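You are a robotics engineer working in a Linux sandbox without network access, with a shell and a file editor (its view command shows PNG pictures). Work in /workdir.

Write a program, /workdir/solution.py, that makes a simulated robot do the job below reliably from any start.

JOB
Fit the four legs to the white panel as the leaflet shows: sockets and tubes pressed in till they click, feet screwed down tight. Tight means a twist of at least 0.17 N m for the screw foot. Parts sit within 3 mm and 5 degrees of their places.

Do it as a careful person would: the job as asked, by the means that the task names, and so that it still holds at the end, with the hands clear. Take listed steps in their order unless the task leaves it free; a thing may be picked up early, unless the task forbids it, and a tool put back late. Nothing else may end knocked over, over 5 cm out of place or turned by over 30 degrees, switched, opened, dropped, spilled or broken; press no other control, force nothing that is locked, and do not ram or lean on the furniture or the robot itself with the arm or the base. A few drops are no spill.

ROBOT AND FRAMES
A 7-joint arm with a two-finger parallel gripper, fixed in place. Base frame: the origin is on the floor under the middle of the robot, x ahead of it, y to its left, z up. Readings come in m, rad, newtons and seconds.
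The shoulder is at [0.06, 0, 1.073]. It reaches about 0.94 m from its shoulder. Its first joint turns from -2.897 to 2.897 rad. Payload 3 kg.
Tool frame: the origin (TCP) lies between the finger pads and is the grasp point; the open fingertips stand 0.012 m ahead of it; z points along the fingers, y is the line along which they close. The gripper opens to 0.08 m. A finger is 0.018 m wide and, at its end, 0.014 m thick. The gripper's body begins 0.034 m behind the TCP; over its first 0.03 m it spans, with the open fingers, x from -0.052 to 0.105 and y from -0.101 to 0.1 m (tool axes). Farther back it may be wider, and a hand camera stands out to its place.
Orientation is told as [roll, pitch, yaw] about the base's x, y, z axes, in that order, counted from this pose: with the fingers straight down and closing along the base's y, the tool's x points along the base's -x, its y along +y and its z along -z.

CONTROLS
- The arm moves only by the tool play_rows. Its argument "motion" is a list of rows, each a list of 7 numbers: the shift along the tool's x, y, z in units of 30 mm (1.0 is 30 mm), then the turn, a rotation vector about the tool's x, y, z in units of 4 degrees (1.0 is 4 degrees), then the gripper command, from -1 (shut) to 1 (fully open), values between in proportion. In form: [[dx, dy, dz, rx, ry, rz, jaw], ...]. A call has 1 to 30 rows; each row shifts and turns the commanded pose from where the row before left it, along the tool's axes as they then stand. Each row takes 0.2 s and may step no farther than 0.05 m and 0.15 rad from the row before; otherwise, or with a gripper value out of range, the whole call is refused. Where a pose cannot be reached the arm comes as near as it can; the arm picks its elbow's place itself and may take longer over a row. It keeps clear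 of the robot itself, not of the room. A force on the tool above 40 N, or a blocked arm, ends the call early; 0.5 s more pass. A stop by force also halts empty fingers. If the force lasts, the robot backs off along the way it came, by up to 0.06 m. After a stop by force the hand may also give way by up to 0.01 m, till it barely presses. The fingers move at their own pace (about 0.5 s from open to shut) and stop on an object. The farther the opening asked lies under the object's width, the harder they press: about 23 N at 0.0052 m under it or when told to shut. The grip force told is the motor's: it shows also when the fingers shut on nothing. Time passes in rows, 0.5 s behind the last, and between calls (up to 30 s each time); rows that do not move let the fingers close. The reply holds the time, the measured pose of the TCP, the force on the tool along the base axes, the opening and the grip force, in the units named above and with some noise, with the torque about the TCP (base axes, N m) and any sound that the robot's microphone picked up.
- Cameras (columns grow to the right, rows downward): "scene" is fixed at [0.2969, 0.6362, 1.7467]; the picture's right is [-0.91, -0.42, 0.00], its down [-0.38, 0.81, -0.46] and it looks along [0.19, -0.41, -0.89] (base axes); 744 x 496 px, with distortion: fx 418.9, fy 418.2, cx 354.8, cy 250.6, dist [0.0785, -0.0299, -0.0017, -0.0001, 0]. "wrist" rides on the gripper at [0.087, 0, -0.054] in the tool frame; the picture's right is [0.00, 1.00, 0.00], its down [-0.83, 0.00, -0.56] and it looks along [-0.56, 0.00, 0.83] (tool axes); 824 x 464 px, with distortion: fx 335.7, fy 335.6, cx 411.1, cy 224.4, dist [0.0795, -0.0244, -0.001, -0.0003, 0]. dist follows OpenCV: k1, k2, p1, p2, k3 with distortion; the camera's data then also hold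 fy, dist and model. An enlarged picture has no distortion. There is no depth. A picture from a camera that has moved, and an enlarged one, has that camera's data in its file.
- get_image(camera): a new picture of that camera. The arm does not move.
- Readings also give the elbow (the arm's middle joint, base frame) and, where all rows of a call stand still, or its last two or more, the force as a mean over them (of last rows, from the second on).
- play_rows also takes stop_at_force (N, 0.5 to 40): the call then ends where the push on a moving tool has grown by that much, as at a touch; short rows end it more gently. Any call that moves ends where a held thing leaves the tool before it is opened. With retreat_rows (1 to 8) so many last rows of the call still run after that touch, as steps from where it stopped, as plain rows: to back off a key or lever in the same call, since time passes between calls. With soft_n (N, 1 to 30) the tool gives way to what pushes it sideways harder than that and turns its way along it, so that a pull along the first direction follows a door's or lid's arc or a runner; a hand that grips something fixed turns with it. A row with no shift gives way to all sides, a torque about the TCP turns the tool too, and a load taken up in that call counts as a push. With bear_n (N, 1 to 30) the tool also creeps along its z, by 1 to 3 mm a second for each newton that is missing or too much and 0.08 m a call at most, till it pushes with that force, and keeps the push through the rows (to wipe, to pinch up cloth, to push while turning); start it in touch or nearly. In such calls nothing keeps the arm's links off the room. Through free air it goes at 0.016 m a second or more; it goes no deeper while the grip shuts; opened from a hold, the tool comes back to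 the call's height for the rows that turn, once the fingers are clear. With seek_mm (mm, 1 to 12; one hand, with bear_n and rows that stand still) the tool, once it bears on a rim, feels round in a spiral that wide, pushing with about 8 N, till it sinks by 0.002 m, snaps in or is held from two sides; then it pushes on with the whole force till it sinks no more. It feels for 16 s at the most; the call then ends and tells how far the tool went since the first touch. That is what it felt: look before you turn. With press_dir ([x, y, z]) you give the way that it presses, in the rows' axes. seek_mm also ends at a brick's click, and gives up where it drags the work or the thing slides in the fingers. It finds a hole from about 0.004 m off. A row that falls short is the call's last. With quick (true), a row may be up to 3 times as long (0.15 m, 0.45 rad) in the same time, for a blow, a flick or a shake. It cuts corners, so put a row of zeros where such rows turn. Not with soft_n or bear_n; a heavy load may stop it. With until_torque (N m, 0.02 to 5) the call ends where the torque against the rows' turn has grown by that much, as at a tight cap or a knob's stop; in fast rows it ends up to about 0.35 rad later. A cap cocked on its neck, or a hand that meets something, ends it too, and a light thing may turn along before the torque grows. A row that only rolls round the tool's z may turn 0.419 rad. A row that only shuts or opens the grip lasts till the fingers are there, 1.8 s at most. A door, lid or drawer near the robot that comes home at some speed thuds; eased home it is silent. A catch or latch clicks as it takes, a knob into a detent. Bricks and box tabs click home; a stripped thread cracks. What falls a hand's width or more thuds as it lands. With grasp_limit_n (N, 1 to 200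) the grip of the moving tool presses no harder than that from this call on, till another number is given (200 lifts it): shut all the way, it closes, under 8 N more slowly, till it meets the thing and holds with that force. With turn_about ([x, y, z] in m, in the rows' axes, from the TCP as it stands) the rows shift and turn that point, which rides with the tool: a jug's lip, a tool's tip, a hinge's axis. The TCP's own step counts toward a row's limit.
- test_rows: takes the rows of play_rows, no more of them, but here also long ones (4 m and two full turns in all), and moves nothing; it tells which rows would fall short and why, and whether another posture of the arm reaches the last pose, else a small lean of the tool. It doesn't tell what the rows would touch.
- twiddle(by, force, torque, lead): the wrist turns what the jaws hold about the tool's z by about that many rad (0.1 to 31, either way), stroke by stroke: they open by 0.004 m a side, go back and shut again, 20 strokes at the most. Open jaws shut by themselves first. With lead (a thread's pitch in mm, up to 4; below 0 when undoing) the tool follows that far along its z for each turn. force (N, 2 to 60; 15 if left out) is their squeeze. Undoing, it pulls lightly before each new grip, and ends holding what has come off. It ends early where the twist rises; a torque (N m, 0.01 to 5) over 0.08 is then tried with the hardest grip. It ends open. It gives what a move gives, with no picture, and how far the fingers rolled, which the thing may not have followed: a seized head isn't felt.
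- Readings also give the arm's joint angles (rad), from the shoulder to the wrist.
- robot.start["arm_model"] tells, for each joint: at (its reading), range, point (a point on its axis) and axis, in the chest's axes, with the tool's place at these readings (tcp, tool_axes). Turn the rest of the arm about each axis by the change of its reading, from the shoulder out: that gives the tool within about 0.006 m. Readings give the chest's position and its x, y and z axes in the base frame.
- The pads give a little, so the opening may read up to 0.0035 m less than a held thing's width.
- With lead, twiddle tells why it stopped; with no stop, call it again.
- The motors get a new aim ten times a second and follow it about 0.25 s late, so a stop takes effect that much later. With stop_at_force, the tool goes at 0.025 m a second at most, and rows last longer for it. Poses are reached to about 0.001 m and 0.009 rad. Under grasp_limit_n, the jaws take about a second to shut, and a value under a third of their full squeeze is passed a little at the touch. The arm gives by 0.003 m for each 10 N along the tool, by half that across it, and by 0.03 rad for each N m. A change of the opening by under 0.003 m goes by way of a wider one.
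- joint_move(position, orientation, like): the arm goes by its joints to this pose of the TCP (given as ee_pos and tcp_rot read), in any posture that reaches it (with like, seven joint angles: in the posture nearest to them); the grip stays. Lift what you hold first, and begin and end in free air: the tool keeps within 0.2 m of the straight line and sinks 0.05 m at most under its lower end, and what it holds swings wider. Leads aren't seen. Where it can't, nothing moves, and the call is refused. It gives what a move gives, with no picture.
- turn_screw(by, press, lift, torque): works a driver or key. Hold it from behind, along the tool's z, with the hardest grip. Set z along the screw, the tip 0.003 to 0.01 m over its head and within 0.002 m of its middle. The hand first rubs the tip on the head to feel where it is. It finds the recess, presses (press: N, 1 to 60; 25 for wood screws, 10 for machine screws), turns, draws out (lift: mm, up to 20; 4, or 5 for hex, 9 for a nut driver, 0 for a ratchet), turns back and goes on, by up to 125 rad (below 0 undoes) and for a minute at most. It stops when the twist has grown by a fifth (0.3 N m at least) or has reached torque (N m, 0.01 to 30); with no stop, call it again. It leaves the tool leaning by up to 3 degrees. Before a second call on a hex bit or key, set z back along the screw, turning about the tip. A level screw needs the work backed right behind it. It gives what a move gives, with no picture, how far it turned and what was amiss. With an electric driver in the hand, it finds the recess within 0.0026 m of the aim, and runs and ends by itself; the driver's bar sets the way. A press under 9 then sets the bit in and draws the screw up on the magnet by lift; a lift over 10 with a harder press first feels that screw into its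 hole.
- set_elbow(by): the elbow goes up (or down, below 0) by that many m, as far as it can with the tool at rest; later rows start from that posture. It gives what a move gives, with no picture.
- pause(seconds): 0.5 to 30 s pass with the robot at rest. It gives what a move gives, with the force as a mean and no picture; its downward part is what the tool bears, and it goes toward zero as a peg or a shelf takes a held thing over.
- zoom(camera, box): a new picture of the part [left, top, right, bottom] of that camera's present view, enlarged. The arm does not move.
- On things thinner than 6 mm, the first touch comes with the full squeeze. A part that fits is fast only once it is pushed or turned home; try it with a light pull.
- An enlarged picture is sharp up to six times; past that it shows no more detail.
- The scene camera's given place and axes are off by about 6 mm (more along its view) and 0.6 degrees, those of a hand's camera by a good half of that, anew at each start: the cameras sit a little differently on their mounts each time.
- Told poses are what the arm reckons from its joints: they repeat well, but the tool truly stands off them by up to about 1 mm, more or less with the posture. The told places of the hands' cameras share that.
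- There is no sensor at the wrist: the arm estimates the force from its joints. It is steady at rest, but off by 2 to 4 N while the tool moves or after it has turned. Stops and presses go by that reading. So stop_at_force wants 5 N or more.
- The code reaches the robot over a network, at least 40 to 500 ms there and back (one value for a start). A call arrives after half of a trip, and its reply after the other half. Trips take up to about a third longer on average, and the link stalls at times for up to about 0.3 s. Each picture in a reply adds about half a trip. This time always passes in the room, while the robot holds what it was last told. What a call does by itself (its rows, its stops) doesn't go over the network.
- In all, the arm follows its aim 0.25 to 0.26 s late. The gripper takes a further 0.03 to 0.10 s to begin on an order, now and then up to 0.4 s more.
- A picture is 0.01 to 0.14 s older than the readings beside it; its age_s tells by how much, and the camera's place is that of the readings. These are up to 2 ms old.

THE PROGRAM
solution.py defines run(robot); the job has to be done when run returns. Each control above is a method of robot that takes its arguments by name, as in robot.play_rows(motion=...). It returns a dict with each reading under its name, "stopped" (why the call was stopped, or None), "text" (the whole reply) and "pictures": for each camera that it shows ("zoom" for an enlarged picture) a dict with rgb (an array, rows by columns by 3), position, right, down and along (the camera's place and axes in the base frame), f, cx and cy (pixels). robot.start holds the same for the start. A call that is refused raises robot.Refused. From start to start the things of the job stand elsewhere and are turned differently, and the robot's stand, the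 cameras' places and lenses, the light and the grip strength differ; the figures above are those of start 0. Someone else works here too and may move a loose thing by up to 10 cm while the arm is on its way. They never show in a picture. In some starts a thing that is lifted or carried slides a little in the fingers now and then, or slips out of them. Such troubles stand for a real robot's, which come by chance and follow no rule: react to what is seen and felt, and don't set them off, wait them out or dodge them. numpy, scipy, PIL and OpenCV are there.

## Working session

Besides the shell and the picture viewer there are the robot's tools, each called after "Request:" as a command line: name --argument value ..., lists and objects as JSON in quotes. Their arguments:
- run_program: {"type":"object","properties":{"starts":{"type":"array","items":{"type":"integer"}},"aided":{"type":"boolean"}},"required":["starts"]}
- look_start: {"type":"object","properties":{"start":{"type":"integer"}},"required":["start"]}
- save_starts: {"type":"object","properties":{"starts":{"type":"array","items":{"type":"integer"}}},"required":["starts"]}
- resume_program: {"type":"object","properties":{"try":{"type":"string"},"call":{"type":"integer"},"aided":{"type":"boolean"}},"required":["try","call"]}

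Start 0 reads:
t: 0.0
ee_pos: [0.1882, 0.4653, 0.9942]
tcp_rot: [0.0, 0.0, 0.0]
wrist_force: [0.0, 0.0, 0.0]
moment: [0.0, 0.0, 0.0]
width: 0.0799
grip_force: 0.1
joint angles: [1.278, -0.091, 0.024, 2.389, 0.003, 0.843, 1.3]
elbow: [0.0728, 0.052, 1.395]
chest position: [0.0001, -0.0, 1.0732]
chest axes: [[1.0, -0.0002, 0.0], [0.0002, 1.0, 0.0], [0.0, 0.0, 1.0]]
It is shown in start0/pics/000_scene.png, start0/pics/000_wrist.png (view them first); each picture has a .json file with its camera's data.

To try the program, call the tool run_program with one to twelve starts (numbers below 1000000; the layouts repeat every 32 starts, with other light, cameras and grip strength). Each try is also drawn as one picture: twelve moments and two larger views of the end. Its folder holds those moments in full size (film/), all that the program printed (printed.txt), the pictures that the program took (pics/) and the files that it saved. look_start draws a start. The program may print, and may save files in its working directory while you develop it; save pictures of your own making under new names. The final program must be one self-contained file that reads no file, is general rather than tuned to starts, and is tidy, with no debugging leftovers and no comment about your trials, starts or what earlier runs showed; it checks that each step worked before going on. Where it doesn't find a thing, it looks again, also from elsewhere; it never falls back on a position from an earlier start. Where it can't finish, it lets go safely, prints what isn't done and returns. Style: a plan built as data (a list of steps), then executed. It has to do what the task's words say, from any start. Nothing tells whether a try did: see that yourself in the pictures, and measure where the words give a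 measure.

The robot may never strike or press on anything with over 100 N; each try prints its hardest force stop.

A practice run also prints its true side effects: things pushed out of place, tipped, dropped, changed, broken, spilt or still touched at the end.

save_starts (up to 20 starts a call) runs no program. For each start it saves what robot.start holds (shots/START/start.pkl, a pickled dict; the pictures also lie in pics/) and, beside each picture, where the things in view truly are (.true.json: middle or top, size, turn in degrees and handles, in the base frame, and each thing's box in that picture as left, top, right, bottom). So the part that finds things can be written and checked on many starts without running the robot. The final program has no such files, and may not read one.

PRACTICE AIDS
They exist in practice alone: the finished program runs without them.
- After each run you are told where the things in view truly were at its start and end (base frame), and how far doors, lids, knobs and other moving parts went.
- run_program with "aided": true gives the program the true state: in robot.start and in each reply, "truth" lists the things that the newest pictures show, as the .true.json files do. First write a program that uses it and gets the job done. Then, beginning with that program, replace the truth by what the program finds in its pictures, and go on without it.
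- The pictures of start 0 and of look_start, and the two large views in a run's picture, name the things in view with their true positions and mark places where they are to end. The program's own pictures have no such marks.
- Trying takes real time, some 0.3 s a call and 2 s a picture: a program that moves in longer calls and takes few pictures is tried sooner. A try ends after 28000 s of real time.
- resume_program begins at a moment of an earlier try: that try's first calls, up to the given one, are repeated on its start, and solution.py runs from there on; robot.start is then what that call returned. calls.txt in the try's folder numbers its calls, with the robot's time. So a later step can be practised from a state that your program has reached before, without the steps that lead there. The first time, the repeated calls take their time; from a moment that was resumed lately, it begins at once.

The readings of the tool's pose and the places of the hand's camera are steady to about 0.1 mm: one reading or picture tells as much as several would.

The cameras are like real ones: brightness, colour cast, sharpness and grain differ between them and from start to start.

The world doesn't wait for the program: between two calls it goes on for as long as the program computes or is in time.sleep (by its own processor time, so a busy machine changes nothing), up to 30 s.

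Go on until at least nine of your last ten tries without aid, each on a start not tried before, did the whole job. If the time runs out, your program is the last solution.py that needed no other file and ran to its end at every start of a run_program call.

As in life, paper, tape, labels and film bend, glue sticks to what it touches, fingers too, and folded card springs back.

```bash
cd /workdir; ls -laR . | head -50; cat start0/pics/*.json; nproc; free -g
```

```text
.:
total 16
drwxr-xr-x  4 agent agent 4096 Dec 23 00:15 .
drwxr-xr-x 22 root  root  4096 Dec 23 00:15 ..
drwxr-xr-x  2 agent agent 4096 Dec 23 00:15 pics
drwxr-xr-x  3 agent agent 4096 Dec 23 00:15 start0

./pics:
total 8
drwxr-xr-x 2 agent agent 4096 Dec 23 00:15 .
drwxr-xr-x 4 agent agent 4096 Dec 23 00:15 ..

./start0:
total 12
drwxr-xr-x 3 agent agent 4096 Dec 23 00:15 .
drwxr-xr-x 4 agent agent 4096 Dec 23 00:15 ..
drwxr-xr-x 2 agent agent 4096 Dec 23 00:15 pics

./start0/pics:
total 960
drwxr-xr-x 2 agent agent   4096 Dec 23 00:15 .
drwxr-xr-x 3 agent agent   4096 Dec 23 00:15 ..
-rw-r--r-- 1 agent agent    279 Jan  1  1970 000_scene.json
-rw-r--r-- 1 agent agent 567963 Jan  1  1970 000_scene.png
-rw-r--r-- 1 agent agent    275 Jan  1  1970 000_wrist.json
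-rw-r--r-- 1 agent agent 393940 Jan  1  1970 000_wrist.png
{"position": [0.2969, 0.6362, 1.7467], "right": [-0.9057, -0.4238, 0.0], "down": [-0.3769, 0.8054, -0.4576], "along": [0.1939, -0.4144, -0.8892], "f": 418.9, "cx": 354.8, "cy": 250.6, "fy": 418.2, "dist": [0.0785, -0.0299, -0.0017, -0.0001, 0], "model": "radial", "age_s": 0.095}{"position": [0.1013, 0.4652, 1.0472], "right": [0.0014, 1.0, 0.0008], "down": [0.8268, -0.0017, 0.5625], "along": [0.5625, -0.0002, -0.8268], "f": 335.7, "cx": 411.1, "cy": 224.4, "fy": 335.6, "dist": [0.0795, -0.0244, -0.001, -0.0003, 0], "model": "radial", "age_s": 0.085}2
               total        used        free      shared  buff/cache   available
Mem:               3           0           3           0           0           3
Swap:              0           0           0
```

View /workdir/start0/pics/000_scene.png

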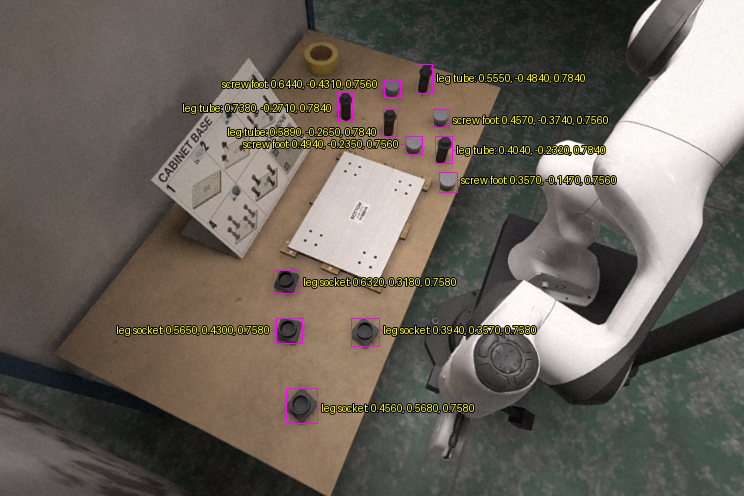

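View /workdir/start0/pics/000_wrist.png

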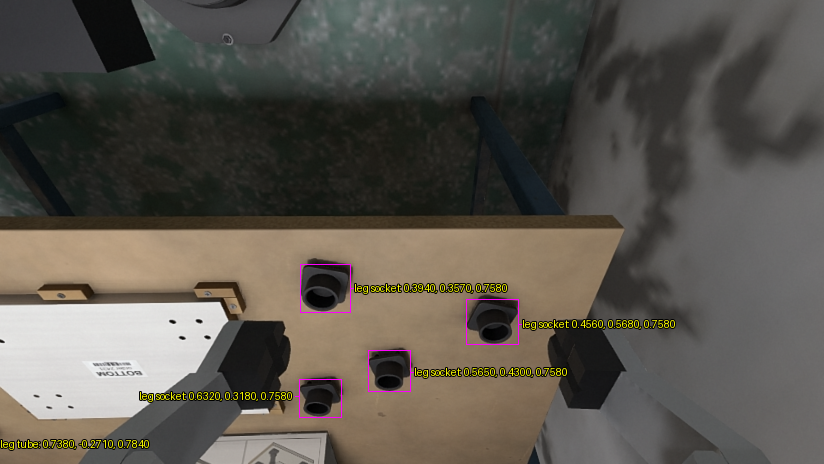

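Request:
save_starts --starts '[0,1,2,3,4,5,6,7,8,9,10,11,12,13,14,15]'

```text
shots/0: start.pkl, pics/000_scene.true.json, pics/000_wrist.true.json
shots/1: start.pkl, pics/000_scene.true.json, pics/000_wrist.true.json
shots/2: start.pkl, pics/000_scene.true.json, pics/000_wrist.true.json
shots/3: start.pkl, pics/000_scene.true.json, pics/000_wrist.true.json
shots/4: start.pkl, pics/000_scene.true.json, pics/000_wrist.true.json
shots/5: start.pkl, pics/000_scene.true.json, pics/000_wrist.true.json
shots/6: start.pkl, pics/000_scene.true.json, pics/000_wrist.true.json
shots/7: start.pkl, pics/000_scene.true.json, pics/000_wrist.true.json
shots/8: start.pkl, pics/000_scene.true.json, pics/000_wrist.true.json
shots/9: start.pkl, pics/000_scene.true.json, pics/000_wrist.true.json
shots/10: start.pkl, pics/000_scene.true.json, pics/000_wrist.true.json
shots/11: start.pkl, pics/000_scene.true.json, pics/000_wrist.true.json
shots/12: start.pkl, pics/000_scene.true.json, pics/000_wrist.true.json
shots/13: start.pkl, pics/000_scene.true.json, pics/000_wrist.true.json
shots/14: start.pkl, pics/000_scene.true.json, pics/000_wrist.true.json
shots/15: start.pkl, pics/000_scene.true.json, pics/000_wrist.true.json
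```

```bash
cd /workdir; ls -R shots | head -30; cat shots/0/pics/*.true.json; python3 -c "
import pickle
d=pickle.load(open('shots/0/start.pkl','rb'))
for k,v in d.items():
    if k!='pictures': print(k,v)
for k,v in d['pictures'].items(): print(k,{a:(b if a!='rgb' else b.shape) for a,b in v.items()})
"; python3 -V; pip list 2>/dev/null
```

```text
shots:
0
1
10
11
12
13
14
15
2
3
4
5
6
7
8
9

shots/0:
pics
start.pkl

shots/0/pics:
000_scene.json
000_scene.png
000_scene.true.json
000_wrist.json
000_wrist.png
000_wrist.true.json

{"time_s": 0.0, "things": [{"name": "leg socket", "centre": [0.394, 0.357, 0.758], "size": [0.054, 0.054, 0.036], "yaw": -14.0, "tilt": 0, "foot_top_z": [0.74, 0.776], "box": [351, 318, 379, 346]}, {"name": "leg tube", "centre": [0.555, -0.484, 0.784], "size": [0.041, 0.041, 0.088], "yaw": 91.0, "tilt": 0, "foot_top_z": [0.74, 0.828], "box": [417, 64, 432, 93]}, {"name": "screw foot", "centre": [0.357, -0.147, 0.756], "size": [0.049, 0.049, 0.032], "yaw": 36.0, "tilt": 0, "foot_top_z": [0.74, 0.772], "box": [439, 172, 457, 192]}, {"name": "leg socket", "centre": [0.456, 0.568, 0.758], "size": [0.054, 0.054, 0.036], "yaw": 165.0, "tilt": 0, "foot_top_z": [0.74, 0.776], "box": [286, 388, 317, 423]}, {"name": "leg tube", "centre": [0.404, -0.232, 0.784], "size": [0.041, 0.041, 0.088], "yaw": -44.0, "tilt": 0, "foot_top_z": [0.74, 0.828], "box": [435, 136, 452, 163]}, {"name": "screw foot", "centre": [0.457, -0.374, 0.756], "size": [0.049, 0.049, 0.032], "yaw": -13.0, "tilt": 0, "foot_top_z": [0.74, 0.772], "box": [433, 109, 449, 127]}, {"name": "leg socket", "centre": [0.632, 0.318, 0.758], "size": [0.054, 0.054, 0.036], "yaw": -81.0, "tilt": 0, "foot_top_z": [0.74, 0.776], "box": [273, 270, 299, 293]}, {"name": "leg tube", "centre": [0.589, -0.265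, 0.784], "size": [0.041, 0.041, 0.088], "yaw": -87.0, "tilt": 0, "foot_top_z": [0.74, 0.828], "box": [383, 109, 397, 136]}, {"name": "screw foot", "centre": [0.644, -0.431, 0.756], "size": [0.049, 0.049, 0.032], "yaw": -23.0, "tilt": 0, "foot_top_z": [0.74, 0.772], "box": [384, 80, 400, 97]}, {"name": "leg socket", "centre": [0.565, 0.43, 0.758], "size": [0.054, 0.054, 0.036], "yaw": -77.0, "tilt": 0, "foot_top_z": [0.74, 0.776], "box": [276, 318, 302, 343]}, {"name": "leg tube", "centre": [0.738, -0.271, 0.784], "size": [0.041, 0.041, 0.088], "yaw": -23.0, "tilt": 0, "foot_top_z": [0.74, 0.828], "box": [338, 92, 352, 121]}, {"name": "screw foot", "centre": [0.494, -0.235, 0.756], "size": [0.049, 0.049, 0.032], "yaw": -125.0, "tilt": 0, "foot_top_z": [0.74, 0.772], "box": [405, 136, 422, 154]}]}{"time_s": 0.0, "things": [{"name": "leg socket", "centre": [0.394, 0.357, 0.758], "size": [0.054, 0.054, 0.036], "yaw": -14.0, "tilt": 0, "foot_top_z": [0.74, 0.776], "box": [300, 264, 350, 312]}, {"name": "leg tube", "centre": [0.555, -0.484, 0.784], "size": [0.041, 0.041, 0.088], "yaw": 91.0, "tilt": 0, "foot_top_z": [0.74, 0.828]}, {"name": "screw foot", "centre": [0.357, -0.147, 0.756], "size": [0.049, 0.049, 0.032], "yaw": 36.0, "tilt": 0, "foot_top_z": [0.74, 0.772]}, {"name": "leg socket", "centre": [0.456, 0.568, 0.758], "size": [0.054, 0.054, 0.036], "yaw": 165.0, "tilt": 0, "foot_top_z": [0.74, 0.776], "box": [466, 299, 518, 344]}, {"name": "leg tube", "centre": [0.404, -0.232, 0.784], "size": [0.041, 0.041, 0.088], "yaw": -44.0, "tilt": 0, "foot_top_z": [0.74, 0.828]}, {"name": "screw foot", "centre": [0.457, -0.374, 0.756], "size": [0.049, 0.049, 0.032], "yaw": -13.0, "tilt": 0, "foot_top_z": [0.74, 0.772]}, {"name": "leg socket", "centre": [0.632, 0.318, 0.758], "size":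 [0.054, 0.054, 0.036], "yaw": -81.0, "tilt": 0, "foot_top_z": [0.74, 0.776], "box": [299, 379, 341, 417]}, {"name": "leg tube", "centre": [0.589, -0.265, 0.784], "size": [0.041, 0.041, 0.088], "yaw": -87.0, "tilt": 0, "foot_top_z": [0.74, 0.828]}, {"name": "screw foot", "centre": [0.644, -0.431, 0.756], "size": [0.049, 0.049, 0.032], "yaw": -23.0, "tilt": 0, "foot_top_z": [0.74, 0.772]}, {"name": "leg socket", "centre": [0.565, 0.43, 0.758], "size": [0.054, 0.054, 0.036], "yaw": -77.0, "tilt": 0, "foot_top_z": [0.74, 0.776], "box": [368, 350, 410, 391]}, {"name": "leg tube", "centre": [0.738, -0.271, 0.784], "size": [0.041, 0.041, 0.088], "yaw": -23.0, "tilt": 0, "foot_top_z": [0.74, 0.828], "box": [-36, 422, -3, 467]}, {"name": "screw foot", "centre": [0.494, -0.235, 0.756], "size": [0.049, 0.049, 0.032], "yaw": -125.0, "tilt": 0, "foot_top_z": [0.74, 0.772]}]}stopped None
text t: 0.0
ee_pos: [0.1882, 0.4653, 0.9942]
tcp_rot: [0.0, 0.0, 0.0]
wrist_force: [0.0, 0.0, 0.0]
moment: [0.0, 0.0, 0.0]
width: 0.0799
grip_force: 0.1
joint angles: [1.278, -0.091, 0.024, 2.389, 0.003, 0.843, 1.3]
elbow: [0.0728, 0.052, 1.395]
chest position: [0.0001, -0.0, 1.0732]
chest axes: [[1.0, -0.0002, 0.0], [0.0002, 1.0, 0.0], [0.0, 0.0, 1.0]]
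t 0.0
ee_pos [0.1882, 0.4653, 0.9942]
tcp_rot [0.0, 0.0, 0.0]
wrist_force [0.0, 0.0, 0.0]
moment [0.0, 0.0, 0.0]
width 0.0799
grip_force 0.1
joint angles [1.278, -0.091, 0.024, 2.389, 0.003, 0.843, 1.3]
elbow [0.0728, 0.052, 1.395]
chest position [0.0001, -0.0, 1.0732]
chest axes [[1.0, -0.0002, 0.0], [0.0002, 1.0, 0.0], [0.0, 0.0, 1.0]]
arm_model {'at': [1.27793, -0.09146, 0.02409, 2.39005, 0.00314, 0.84369, 1.30027], 'range': [[-2.86234, 2.86234], [-1.72788, 1.72788], [-2.86234, 2.86234], [0.10472, 3.03687], [-2.86234, 2.86234], [-0.57596, 3.12414], [-3.64774, 2.07694]], 'point': [[0.06, 0.0, 0.0], [0.06, 0.0, 0.0], [0.0517, -0.0276, 0.3147], [0.0735, 0.0516, 0.3222], [0.1646, 0.3808, 0.1284], [0.1646, 0.3808, 0.1284], [0.1881, 0.4655, 0.0213]], 'axis': [[0.0, 0.0, 1.0], [-0.9574, 0.2887, 0.0], [-0.0264, -0.0875, 0.9958], [-0.9641, 0.2656, -0.0022], [0.1997, 0.7195, -0.6652], [-0.9635, 0.2676, 0.0001], [-0.0003, -0.0005, -1.0]], 'slides': [False, False, False, False, False, False, False], 'tcp': [0.1881, 0.4655, -0.0787], 'tool_axes': [[-1.0, 0.0004, 0.0003], [0.0004, 1.0, -0.0005], [-0.0003, -0.0005, -1.0]]}
scene {'position': array([0.2969, 0.6362, 1.7467]), 'right': array([-0.9057, -0.4238,  0.    ]), 'down': array([-0.3769,  0.8054, -0.4576]), 'along': array([ 0.1939, -0.4144, -0.8892]), 'f': 418.9, 'cx': 354.8, 'cy': 250.6, 'fy': 418.2, 'dist': array([ 0.0785, -0.0299, -0.0017, -0.0001,  0.    ]), 'model': 'radial', 'age_s': 0.095, 'rgb': (496, 744, 3)}
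wrist {'position': array([0.1013, 0.4652, 1.0472]), 'right': array([1.4e-03, 1.0e+00, 8.0e-04]), 'down': array([ 0.8268, -0.0017,  0.5625]), 'along': array([ 5.625e-01, -2.000e-04, -8.268e-01]), 'f': 335.7, 'cx': 411.1, 'cy': 224.4, 'fy': 335.6, 'dist': array([ 0.0795, -0.0244, -0.001 , -0.0003,  0.    ]), 'model': 'radial', 'age_s': 0.085, 'rgb': (464, 824, 3)}
Python 3.13.15
```

Request:
save_starts --starts '[16,17,18,19,20,21,22,23,24,25,26,27,28,29,30,31]'

```text
shots/16: start.pkl, pics/000_scene.true.json, pics/000_wrist.true.json
shots/17: start.pkl, pics/000_scene.true.json, pics/000_wrist.true.json
shots/18: start.pkl, pics/000_scene.true.json, pics/000_wrist.true.json
shots/19: start.pkl, pics/000_scene.true.json, pics/000_wrist.true.json
shots/20: start.pkl, pics/000_scene.true.json, pics/000_wrist.true.json
shots/21: start.pkl, pics/000_scene.true.json, pics/000_wrist.true.json
shots/22: start.pkl, pics/000_scene.true.json, pics/000_wrist.true.json
shots/23: start.pkl, pics/000_scene.true.json, pics/000_wrist.true.json
shots/24: start.pkl, pics/000_scene.true.json, pics/000_wrist.true.json
shots/25: start.pkl, pics/000_scene.true.json, pics/000_wrist.true.json
shots/26: start.pkl, pics/000_scene.true.json, pics/000_wrist.true.json
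shots/27: start.pkl, pics/000_scene.true.json, pics/000_wrist.true.json
shots/28: start.pkl, pics/000_scene.true.json, pics/000_wrist.true.json
shots/29: start.pkl, pics/000_scene.true.json, pics/000_wrist.true.json
shots/30: start.pkl, pics/000_scene.true.json, pics/000_wrist.true.json
shots/31: start.pkl, pics/000_scene.true.json, pics/000_wrist.true.json
```

```bash
cd /workdir; mkdir -p tmp; python3 -c "
import pickle, numpy as np, cv2, scipy
print(cv2.__version__, scipy.__version__, np.__version__)
for k in range(2):
  ims=[pickle.load(open(f'shots/{i}/start.pkl','rb'))['pictures']['scene']['rgb'] for i in range(k*6,k*6+6)]
  print([i.shape for i in ims])
  m=np.vstack([np.hstack(ims[r*2:r*2+2]) for r in range(3)])
  cv2.imwrite(f'tmp/m{k}.png',m[...,::-1])
"
```

```text
4.12.0 1.16.1 2.3.5
[(496, 744, 3), (496, 744, 3), (496, 744, 3), (496, 744, 3), (496, 744, 3), (496, 744, 3)]
[(496, 744, 3), (496, 744, 3), (496, 744, 3), (496, 744, 3), (496, 744, 3), (496, 744, 3)]
```

View /workdir/tmp/m0.png

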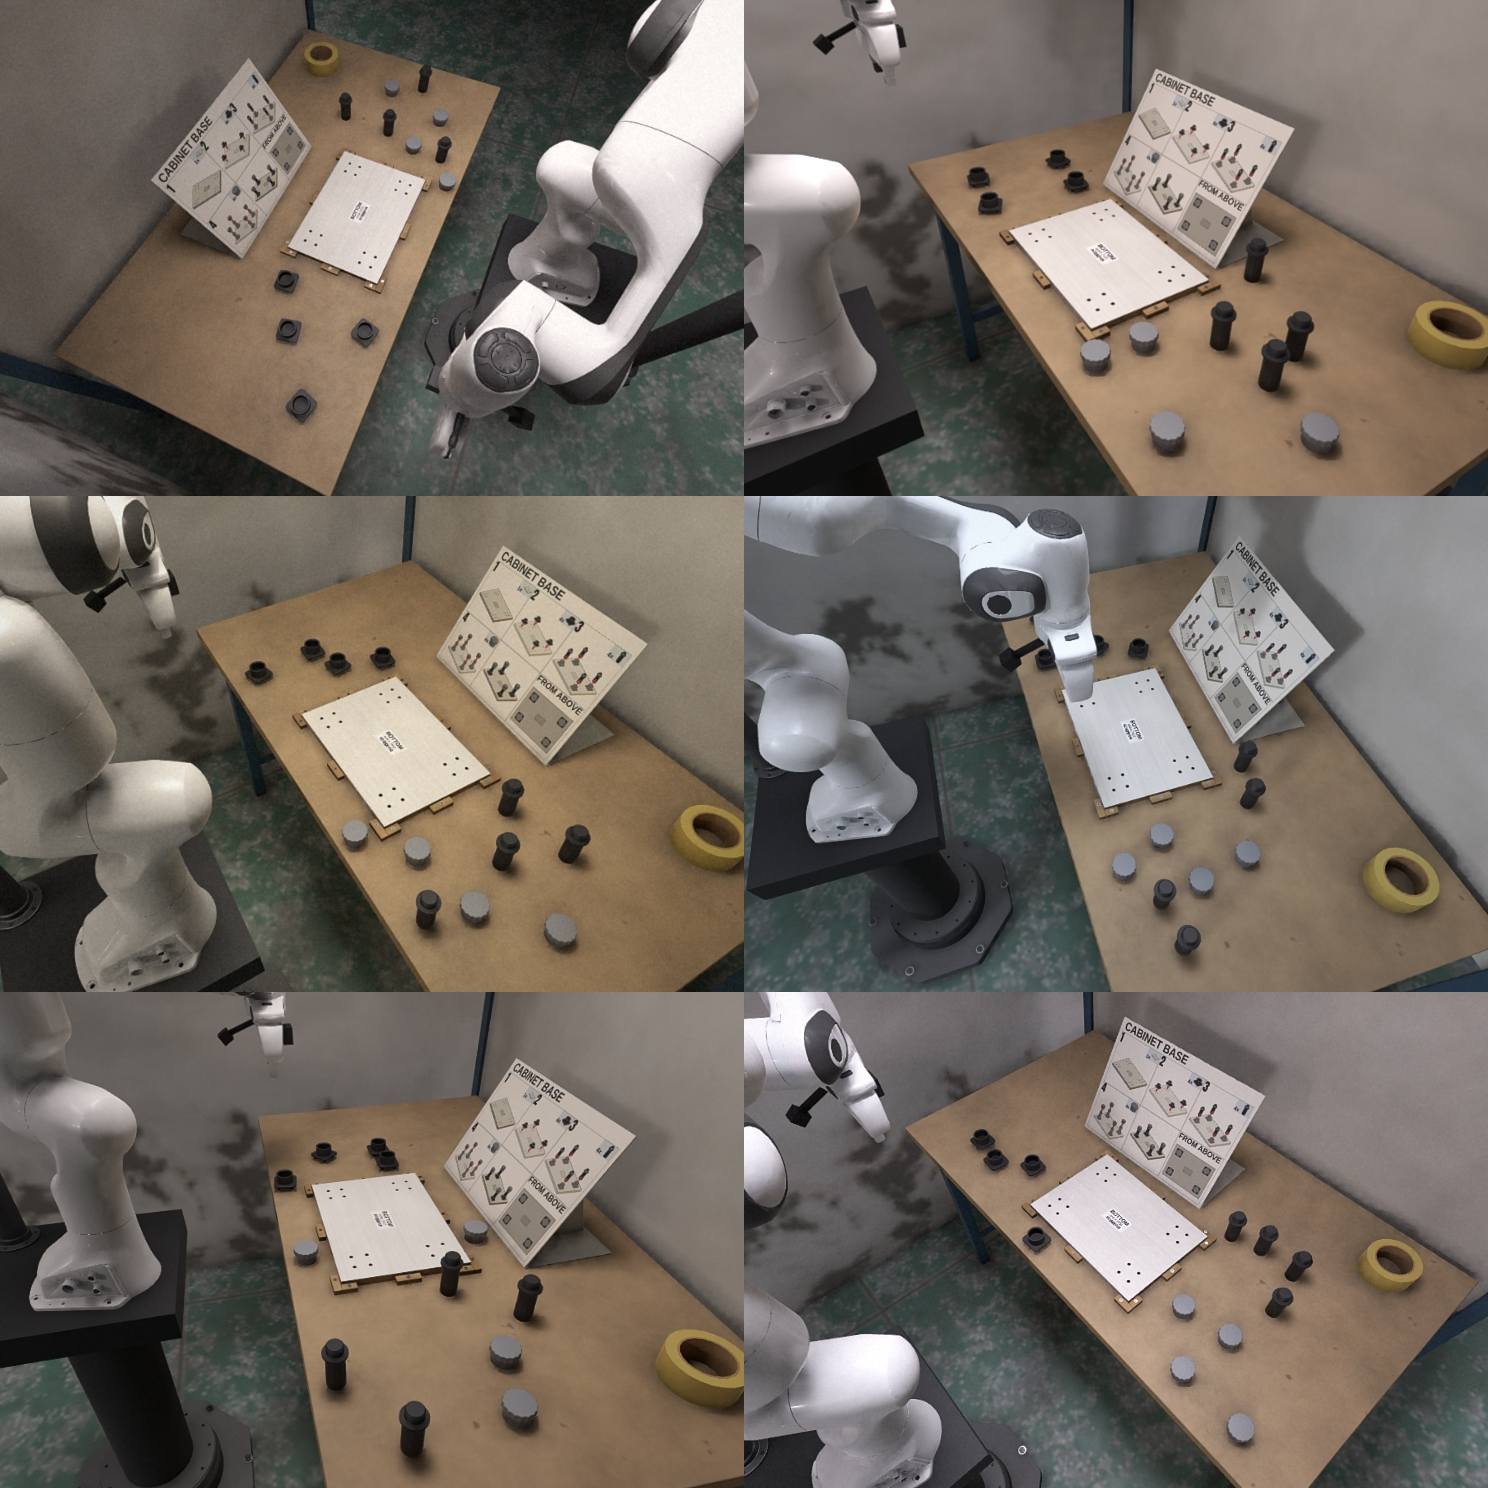

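```bash
cd /workdir; cat > tmp/stat.py <<'E'
import pickle, json, numpy as np
from collections import defaultdict
D=defaultdict(list)
for i in range(32):
    s=pickle.load(open(f'shots/{i}/start.pkl','rb'))
    t=json.load(open(f'shots/{i}/pics/000_scene.true.json'))['things']
    P=np.array([x['centre'][:2] for x in t]); d=np.linalg.norm(P[:,None]-P,axis=2)+np.eye(len(P))
    print(i,s['ee_pos'],s['tcp_rot'],s['chest position'],s['pictures']['scene']['position'],s['pictures']['scene']['f'],s['pictures']['wrist']['f'],s['pictures']['wrist']['rgb'].shape,len(t),round(d.min(),3))
    for x in t: D[x['name']].append(x['centre']+x['size']+x['foot_top_z']+[x['tilt']])
for k,v in D.items():
    v=np.array(v); print(k,len(v),v.min(0),v.max(0))
E
python3 tmp/stat.py
```

```text
0 [0.1882, 0.4653, 0.9942] [0.0, 0.0, 0.0] [0.0001, -0.0, 1.0732] [0.2969 0.6362 1.7467] 418.9 335.7 (464, 824, 3) 12 0.09
1 [0.3273, 0.4545, 1.0616] [0.002, 0.0, 0.0] [0.0, -0.0001, 1.0729] [ 0.1243 -0.7536  1.4343] 559.5 335.7 (464, 824, 3) 12 0.082
2 [0.2471, 0.4682, 1.0131] [0.0, 0.0, 0.0] [0.0, 0.0001, 1.0728] [ 0.1412 -0.498   1.6311] 538.3 335.7 (464, 824, 3) 12 0.085
3 [0.4825, -0.0525, 1.055] [0.0, 0.0, 0.0] [0.0001, -0.0, 1.0732] [ 0.3557 -0.6377  1.6751] 472.2 335.7 (464, 824, 3) 13 0.087
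4 [0.4092, 0.3703, 1.0032] [0.002, -0.003, 0.0] [-0.0001, 0.0, 1.0729] [ 0.3306 -0.8559  1.4155] 526.1 335.7 (464, 824, 3) 13 0.075
5 [0.34, 0.4445, 1.0475] [0.0, 0.002, 0.0] [0.0001, 0.0002, 1.0731] [ 0.206  -0.3951  1.6953] 472.2 335.7 (464, 824, 3) 12 0.075
6 [0.4625, -0.087, 1.0144] [0.0, 0.0, 0.0] [-0.0001, 0.0, 1.0729] [-0.5246 -0.3728  1.4177] 681.9 335.7 (464, 824, 3) 13 0.064
7 [0.3423, 0.443, 1.0481] [0.0, 0.0, 0.0] [-0.0, 0.0001, 1.0731] [ 0.1877 -0.4983  1.623 ] 474.3 335.7 (464, 824, 3) 12 0.097
8 [0.4392, 0.2198, 1.0079] [0.0, 0.002, 0.0] [0.0001, 0.0, 1.0731] [ 0.3043 -0.5955  1.6543] 425.8 335.7 (464, 824, 3) 13 0.072
9 [0.1872, 0.4721, 1.0338] [0.0, 0.0, 0.0] [0.0, -0.0001, 1.073] [ 0.1188 -0.4556  1.6564] 498.1 335.7 (464, 824, 3) 12 0.073
10 [0.1458, 0.533, 1.0175] [0.0, 0.0, 0.002] [0.0, -0.0, 1.073] [ 0.083  -0.5145  1.618 ] 555.2 335.7 (464, 824, 3) 12 0.067
11 [0.3996, 0.0935, 1.0686] [-0.002, 0.0, 0.004] [0.0001, 0.0, 1.0728] [ 0.074  -1.046   1.5781] 681.9 335.7 (464, 824, 3) 13 0.073
12 [0.5198, 0.1764, 0.9938] [0.0, 0.0, -0.002] [-0.0, -0.0001, 1.0728] [-0.4575  0.784   1.6519] 681.9 335.7 (464, 824, 3) 14 0.089
13 [0.3601, 0.3258, 1.0258] [0.002, -0.002, 0.0] [0.0002, -0.0, 1.073] [ 0.288  -0.4216  1.6558] 458.7 335.7 (464, 824, 3) 12 0.081
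14 [0.2081, 0.441, 0.9995] [0.0, 0.0, 0.0] [-0.0001, 0.0002, 1.073] [0.0113 0.6964 2.0399] 681.9 335.7 (464, 824, 3) 12 0.084
15 [0.1401, 0.363, 0.9877] [0.0, 0.0, -0.002] [0.0, -0.0, 1.0729] [0.4032 0.7453 1.6275] 526.9 335.7 (464, 824, 3) 12 0.09
16 [0.3765, 0.3663, 1.0581] [-0.002, 0.0, 0.0] [-0.0, 0.0001, 1.0731] [ 0.2598 -0.5702  1.6984] 437.9 335.7 (464, 824, 3) 12 0.086
17 [0.1606, 0.3855, 1.073] [0.0, 0.0, 0.002] [0.0001, 0.0001, 1.0731] [0.3273 0.7026 1.7501] 458.5 335.7 (464, 824, 3) 12 0.088
18 [0.3959, 0.0888, 1.0682] [0.0, -0.002, 0.0] [-0.0001, 0.0001, 1.0731] [ 0.3574 -0.8226  1.5241] 459.2 335.7 (464, 824, 3) 13 0.075
19 [0.2044, 0.3818, 1.0188] [0.002, -0.002, 0.002] [-0.0001, 0.0001, 1.0729] [ 0.1538 -0.6783  1.3957] 542.9 335.7 (464, 824, 3) 13 0.083
20 [0.2677, 0.4241, 1.0479] [0.0, 0.0, 0.0] [-0.0, 0.0001, 1.0729] [ 0.1379 -0.3839  1.6038] 614.2 335.7 (464, 824, 3) 12 0.09
21 [0.3852, 0.4063, 1.0182] [0.0, 0.0, 0.0] [-0.0, -0.0, 1.0729] [-0.0751 -0.6488  1.7943] 681.9 335.7 (464, 824, 3) 13 0.085
22 [0.4354, 0.3522, 0.9795] [0.0, 0.0, 0.0] [0.0, -0.0, 1.073] [-0.0679 -0.618   1.5411] 631.8 335.7 (464, 824, 3) 13 0.079
23 [0.4162, 0.249, 1.0159] [0.0, -0.001, 0.0] [-0.0001, -0.0, 1.0731] [ 0.2058 -0.5832  1.5759] 458.0 335.7 (464, 824, 3) 13 0.084
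24 [0.4359, 0.1003, 1.0353] [-0.002, 0.002, 0.002] [0.0, -0.0001, 1.0728] [-0.0021 -0.6095  2.0438] 681.9 335.7 (464, 824, 3) 13 0.094
25 [0.4362, 0.2116, 1.0034] [-0.002, 0.0, 0.002] [0.0, 0.0001, 1.073] [ 0.0103 -0.6514  1.4309] 576.8 335.7 (464, 824, 3) 13 0.084
26 [0.4998, 0.2289, 1.0392] [0.0, 0.0, 0.0] [0.0003, -0.0001, 1.073] [-0.4869 -1.0719  1.8107] 681.9 335.7 (464, 824, 3) 13 0.076
27 [0.4355, 0.2122, 0.9997] [0.0, 0.0, 0.0] [-0.0001, 0.0001, 1.073] [ 0.022  -0.678   1.4285] 552.6 335.7 (464, 824, 3) 13 0.084
28 [0.3987, 0.3929, 1.0092] [0.0, 0.0, 0.0] [0.0, 0.0001, 1.073] [ 0.2886 -0.676   1.4013] 516.0 335.7 (464, 824, 3) 13 0.091
29 [0.1741, 0.4083, 1.0315] [0.0, 0.0, 0.0] [-0.0001, -0.0, 1.0731] [0.3007 0.5435 1.715 ] 565.8 335.7 (464, 824, 3) 12 0.078
30 [0.5164, -0.0033, 0.9908] [0.0, -0.002, 0.002] [0.0, -0.0001, 1.0729] [0.3666 0.8661 1.5012] 602.0 335.7 (464, 824, 3) 13 0.084
31 [0.3899, -0.0536, 1.058] [0.0, 0.0, 0.0] [-0.0001, -0.0, 1.0729] [0.0854 0.6593 1.6381] 538.4 335.7 (464, 824, 3) 13 0.076
leg socket 128 [ 0.359 -0.222  0.758  0.054  0.054  0.036  0.74   0.776  0.   ] [0.792 0.672 0.758 0.054 0.054 0.036 0.74  0.776 0.   ]
leg tube 128 [ 0.121 -0.698  0.784  0.041  0.041  0.088  0.74   0.828  0.   ] [0.898 0.081 0.784 0.041 0.041 0.088 0.74  0.828 0.   ]
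screw foot 128 [ 0.129 -0.741  0.756  0.049  0.049  0.032  0.74   0.772  0.   ] [0.882 0.153 0.756 0.049 0.049 0.032 0.74  0.772 0.   ]
bottom panel 18 [ 0.421 -0.28   0.749  0.36   0.26   0.018  0.74   0.758  0.   ] [0.646 0.2   0.749 0.36  0.26  0.018 0.74  0.758 0.   ]
leaflet 1 [0.855 0.183 0.873 0.42  0.193 0.265 0.74  1.005 0.   ] [0.855 0.183 0.873 0.42  0.193 0.265 0.74  1.005 0.   ]
```

Request:
look_start --start 1

```text
t: 0.0
ee_pos: [0.3273, 0.4545, 1.0616]
tcp_rot: [0.002, 0.0, 0.0]
wrist_force: [0.0, 0.0, 0.0]
moment: [0.0, 0.0, 0.0]
width: 0.0801
grip_force: 0.1
joint angles: [1.028, -0.051, 0.01, 2.155, 0.002, 1.035, 1.038]
elbow: [0.0941, 0.057, 1.393]
chest position: [0.0, -0.0001, 1.0729]
chest axes: [[1.0, 0.0, 0.0], [0.0, 1.0, 0.0], [0.0, 0.0, 1.0]]
pictures: runs/003_start1/pics/000_scene.png, runs/003_start1/pics/000_wrist.png
```

View /workdir/runs/003_start1/pics/000_scene.png

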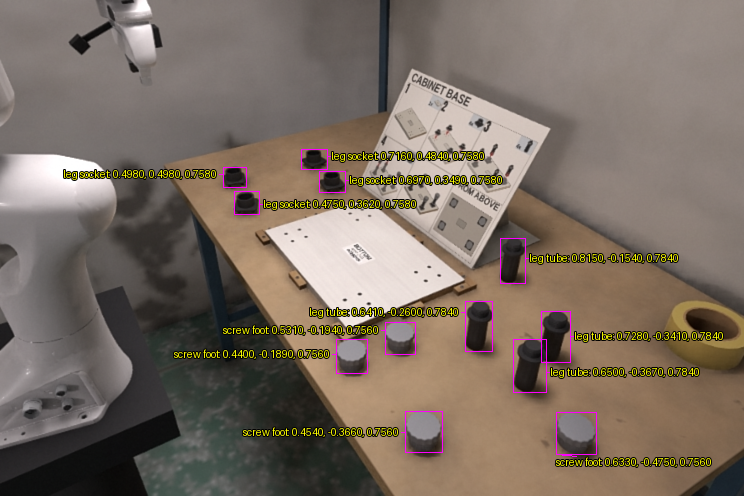

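```bash
cd /workdir; cat > tmp/stat2.py <<'E'
import pickle, json, numpy as np, cv2
for i in range(32):
    t=json.load(open(f'shots/{i}/pics/000_scene.true.json'))['things']
    r=[round(float(np.hypot(x['centre'][0]-0.06,x['centre'][1])),2) for x in t if x['name'] in('leg socket','leg tube','screw foot')]
    print(i,min(r),max(r),[ (x['name'],x['centre'],x['yaw'],{k:v for k,v in x.items() if k not in ('name','centre','size','yaw','tilt','foot_top_z','box')}) for x in t if x['name'] not in('leg socket','leg tube','screw foot')])
ims=[cv2.resize(pickle.load(open(f'shots/{i}/start.pkl','rb'))['pictures']['scene']['rgb'],(496,331),interpolation=cv2.INTER_AREA) for i in range(6,30)]
for k in range(2):
  m=np.vstack([np.hstack(ims[k*12+r*3:k*12+r*3+3]) for r in range(4)])
  cv2.imwrite(f'tmp/m{k}.png',m[...,::-1])
E
python3 tmp/stat2.py
```

```text
0 0.33 0.73 []
1 0.42 0.82 []
2 0.35 0.79 []
3 0.54 0.81 [('bottom panel', [0.646, 0.0, 0.749], -90.0, {})]
4 0.36 0.76 [('bottom panel', [0.596, 0.05, 0.749], -90.0, {})]
5 0.49 0.88 []
6 0.4 0.75 [('bottom panel', [0.421, -0.28, 0.749], -135.0, {})]
7 0.39 0.77 []
8 0.44 0.79 [('bottom panel', [0.596, 0.0, 0.749], -90.0, {})]
9 0.36 0.85 []
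10 0.36 0.81 []
11 0.36 0.84 [('bottom panel', [0.596, 0.05, 0.749], -90.0, {})]
12 0.3 0.76 [('bottom panel', [0.546, 0.1, 0.749], -90.0, {}), ('leaflet', [0.855, 0.183, 0.873], -79.0, {})]
13 0.35 0.84 []
14 0.32 0.74 []
15 0.32 0.77 []
16 0.39 0.89 []
17 0.32 0.78 []
18 0.32 0.78 [('bottom panel', [0.546, 0.0, 0.749], -90.0, {})]
19 0.33 0.77 [('bottom panel', [0.496, 0.2, 0.749], -90.0, {})]
20 0.36 0.85 []
21 0.33 0.81 [('bottom panel', [0.546, 0.2, 0.749], -90.0, {})]
22 0.43 0.82 [('bottom panel', [0.546, 0.0, 0.749], -90.0, {})]
23 0.41 0.85 [('bottom panel', [0.596, 0.15, 0.749], -90.0, {})]
24 0.46 0.83 [('bottom panel', [0.596, 0.0, 0.749], -90.0, {})]
25 0.35 0.79 [('bottom panel', [0.596, 0.1, 0.749], -90.0, {})]
26 0.43 0.73 [('bottom panel', [0.596, 0.1, 0.749], -90.0, {})]
27 0.37 0.89 [('bottom panel', [0.596, 0.0, 0.749], -90.0, {})]
28 0.36 0.82 [('bottom panel', [0.596, 0.15, 0.749], -90.0, {})]
29 0.42 0.81 []
30 0.35 0.81 [('bottom panel', [0.596, 0.15, 0.749], -90.0, {})]
31 0.3 0.72 [('bottom panel', [0.546, 0.1, 0.749], -90.0, {})]
```

View /workdir/tmp/m0.png

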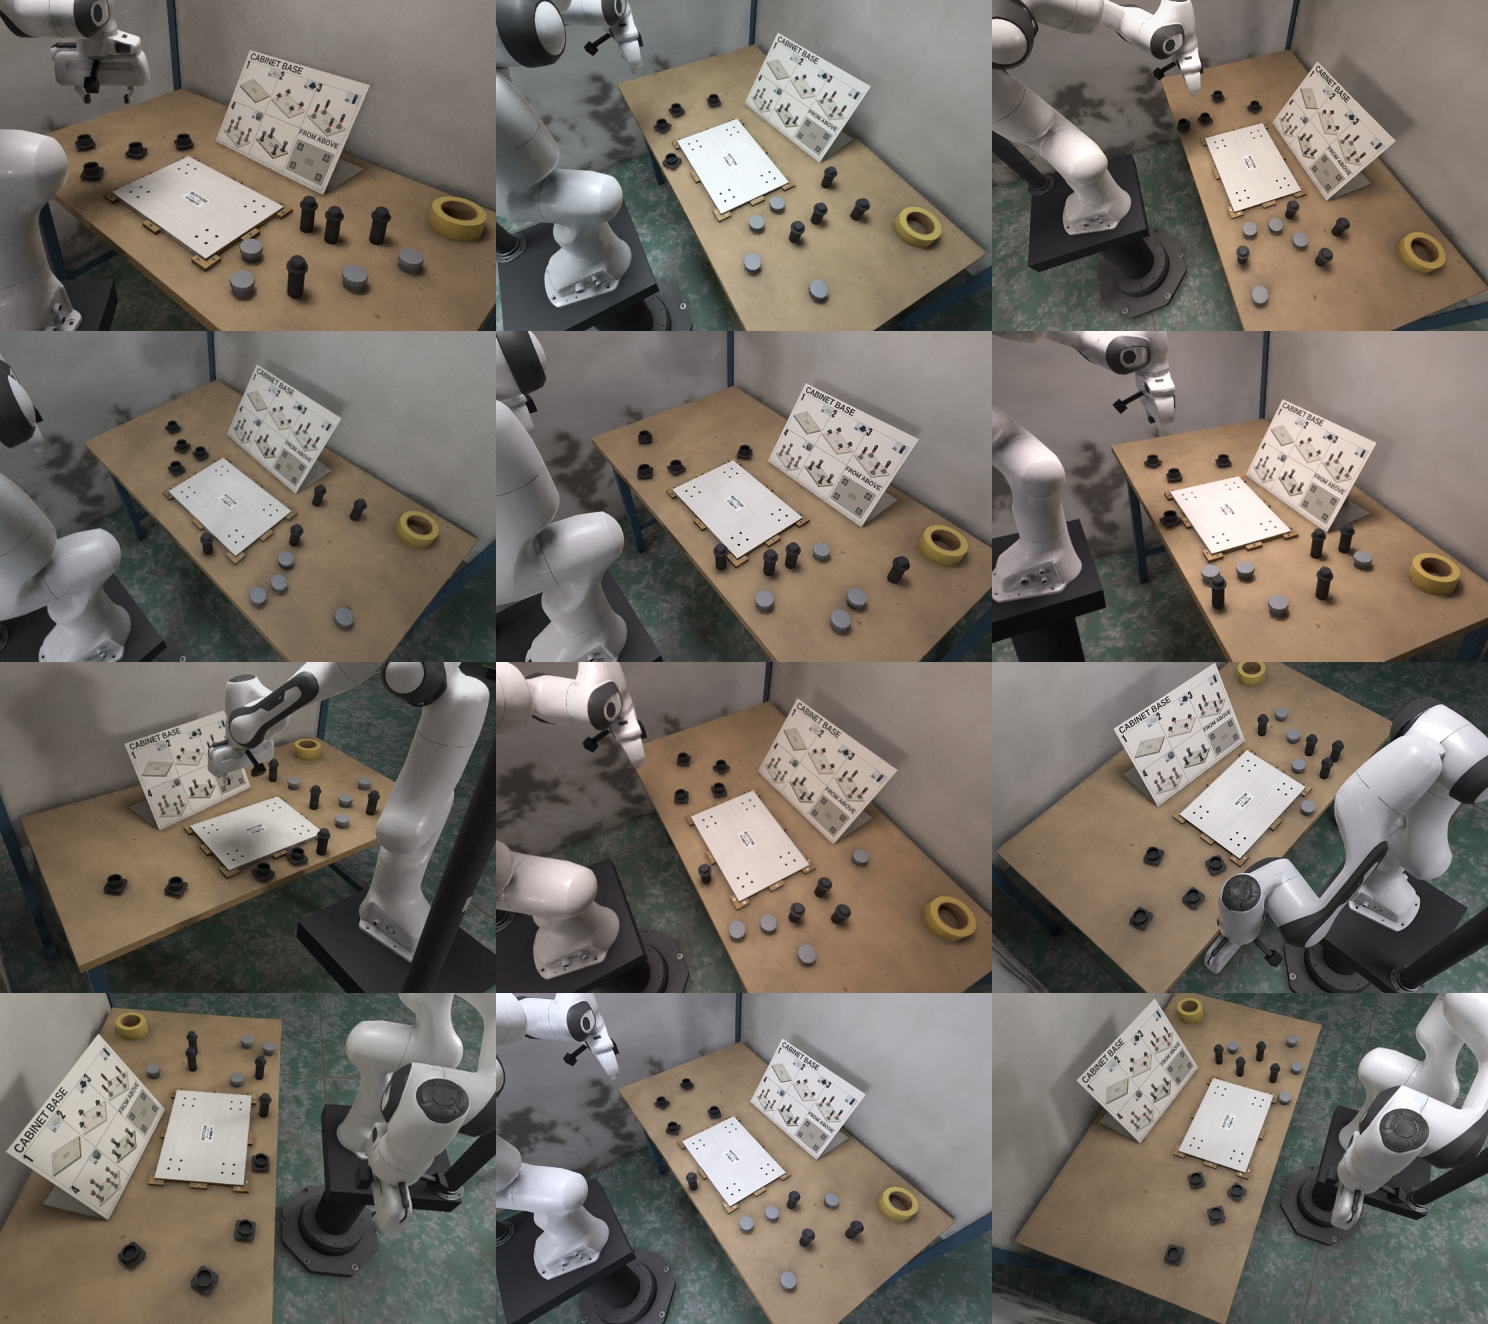

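View /workdir/tmp/m1.png

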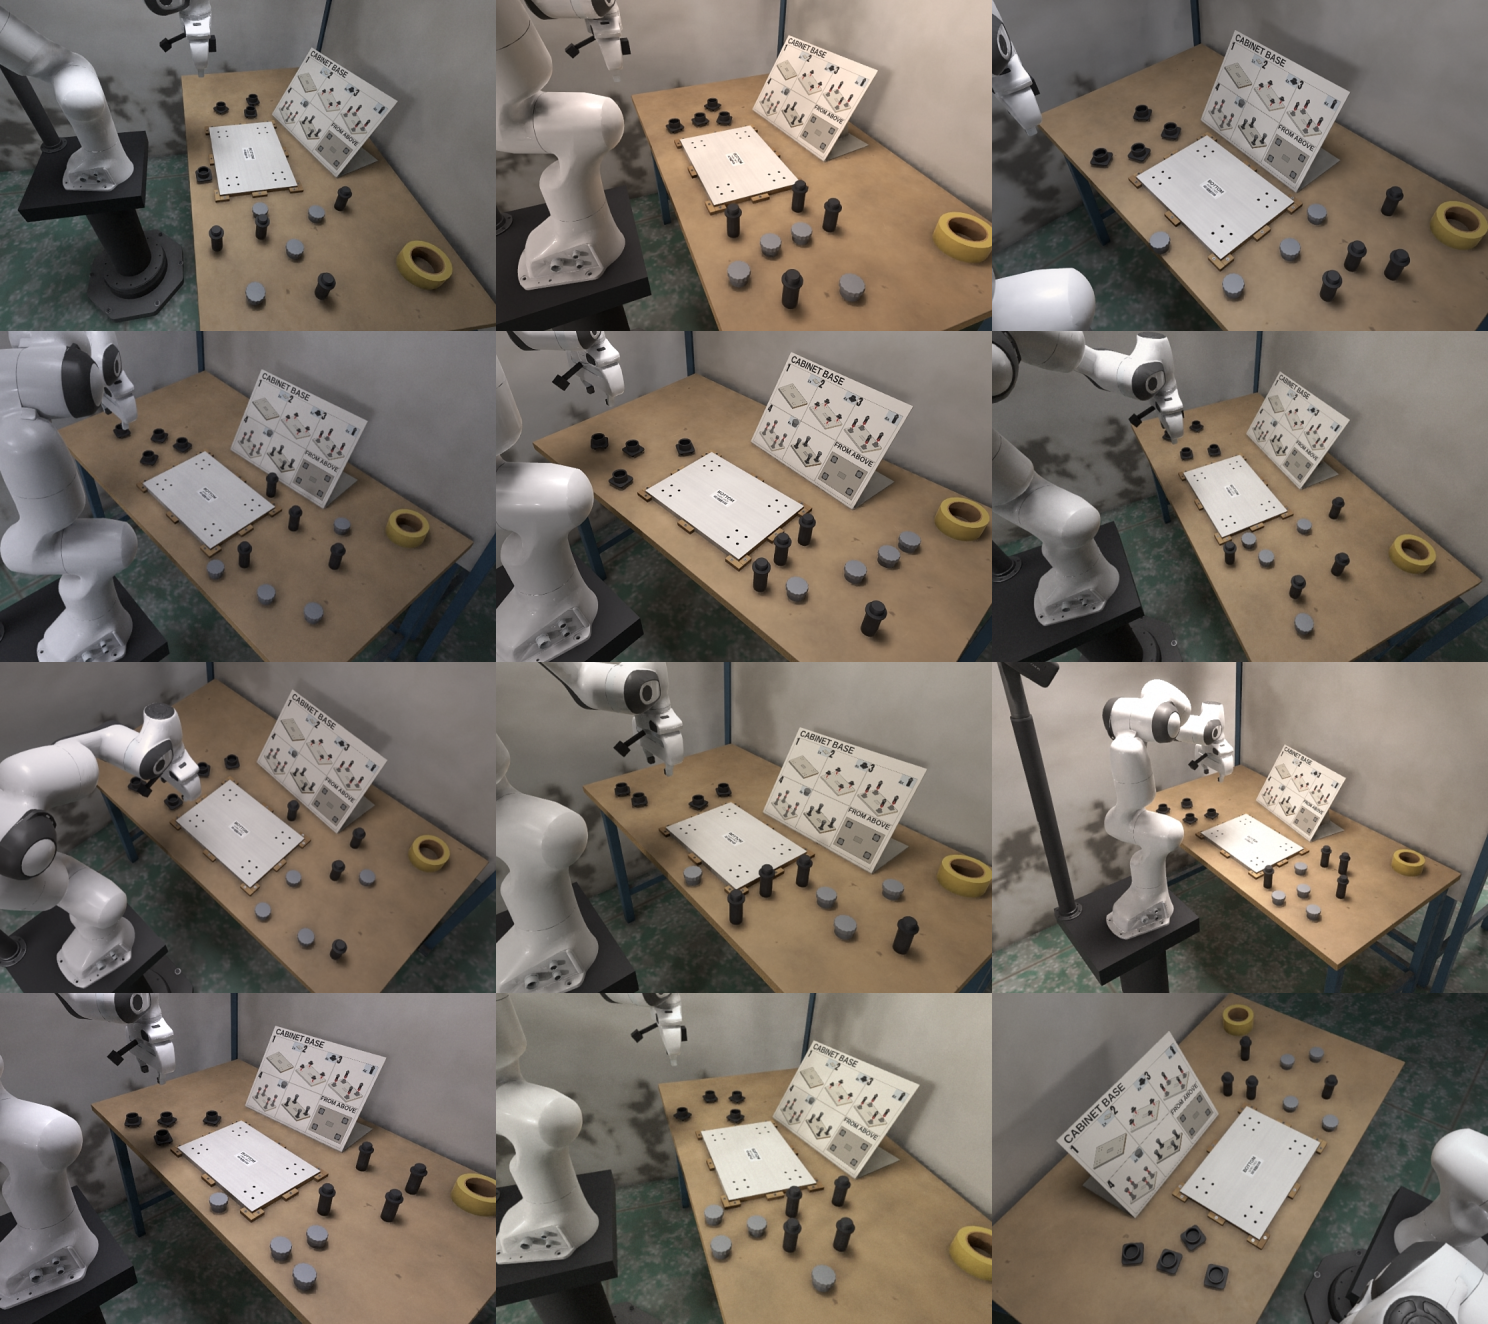

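```bash
cd /workdir; cat > solution.py <<'E'
import numpy as np
def run(robot):
    print(robot.start.keys())
    print(robot.start.get('truth'))
    for box in ([350,60,560,270],[390,80,490,170],[430,100,530,190],[360,140,460,230],[420,170,520,260],[215,160,270,220],[455,295,580,400],[330,315,420,380],[400,400,450,460]):
        r=robot.zoom(camera='scene',box=box)
        print(r['text'], r['pictures']['zoom']['rgb'].shape)
E
```

```text
(no output)
```

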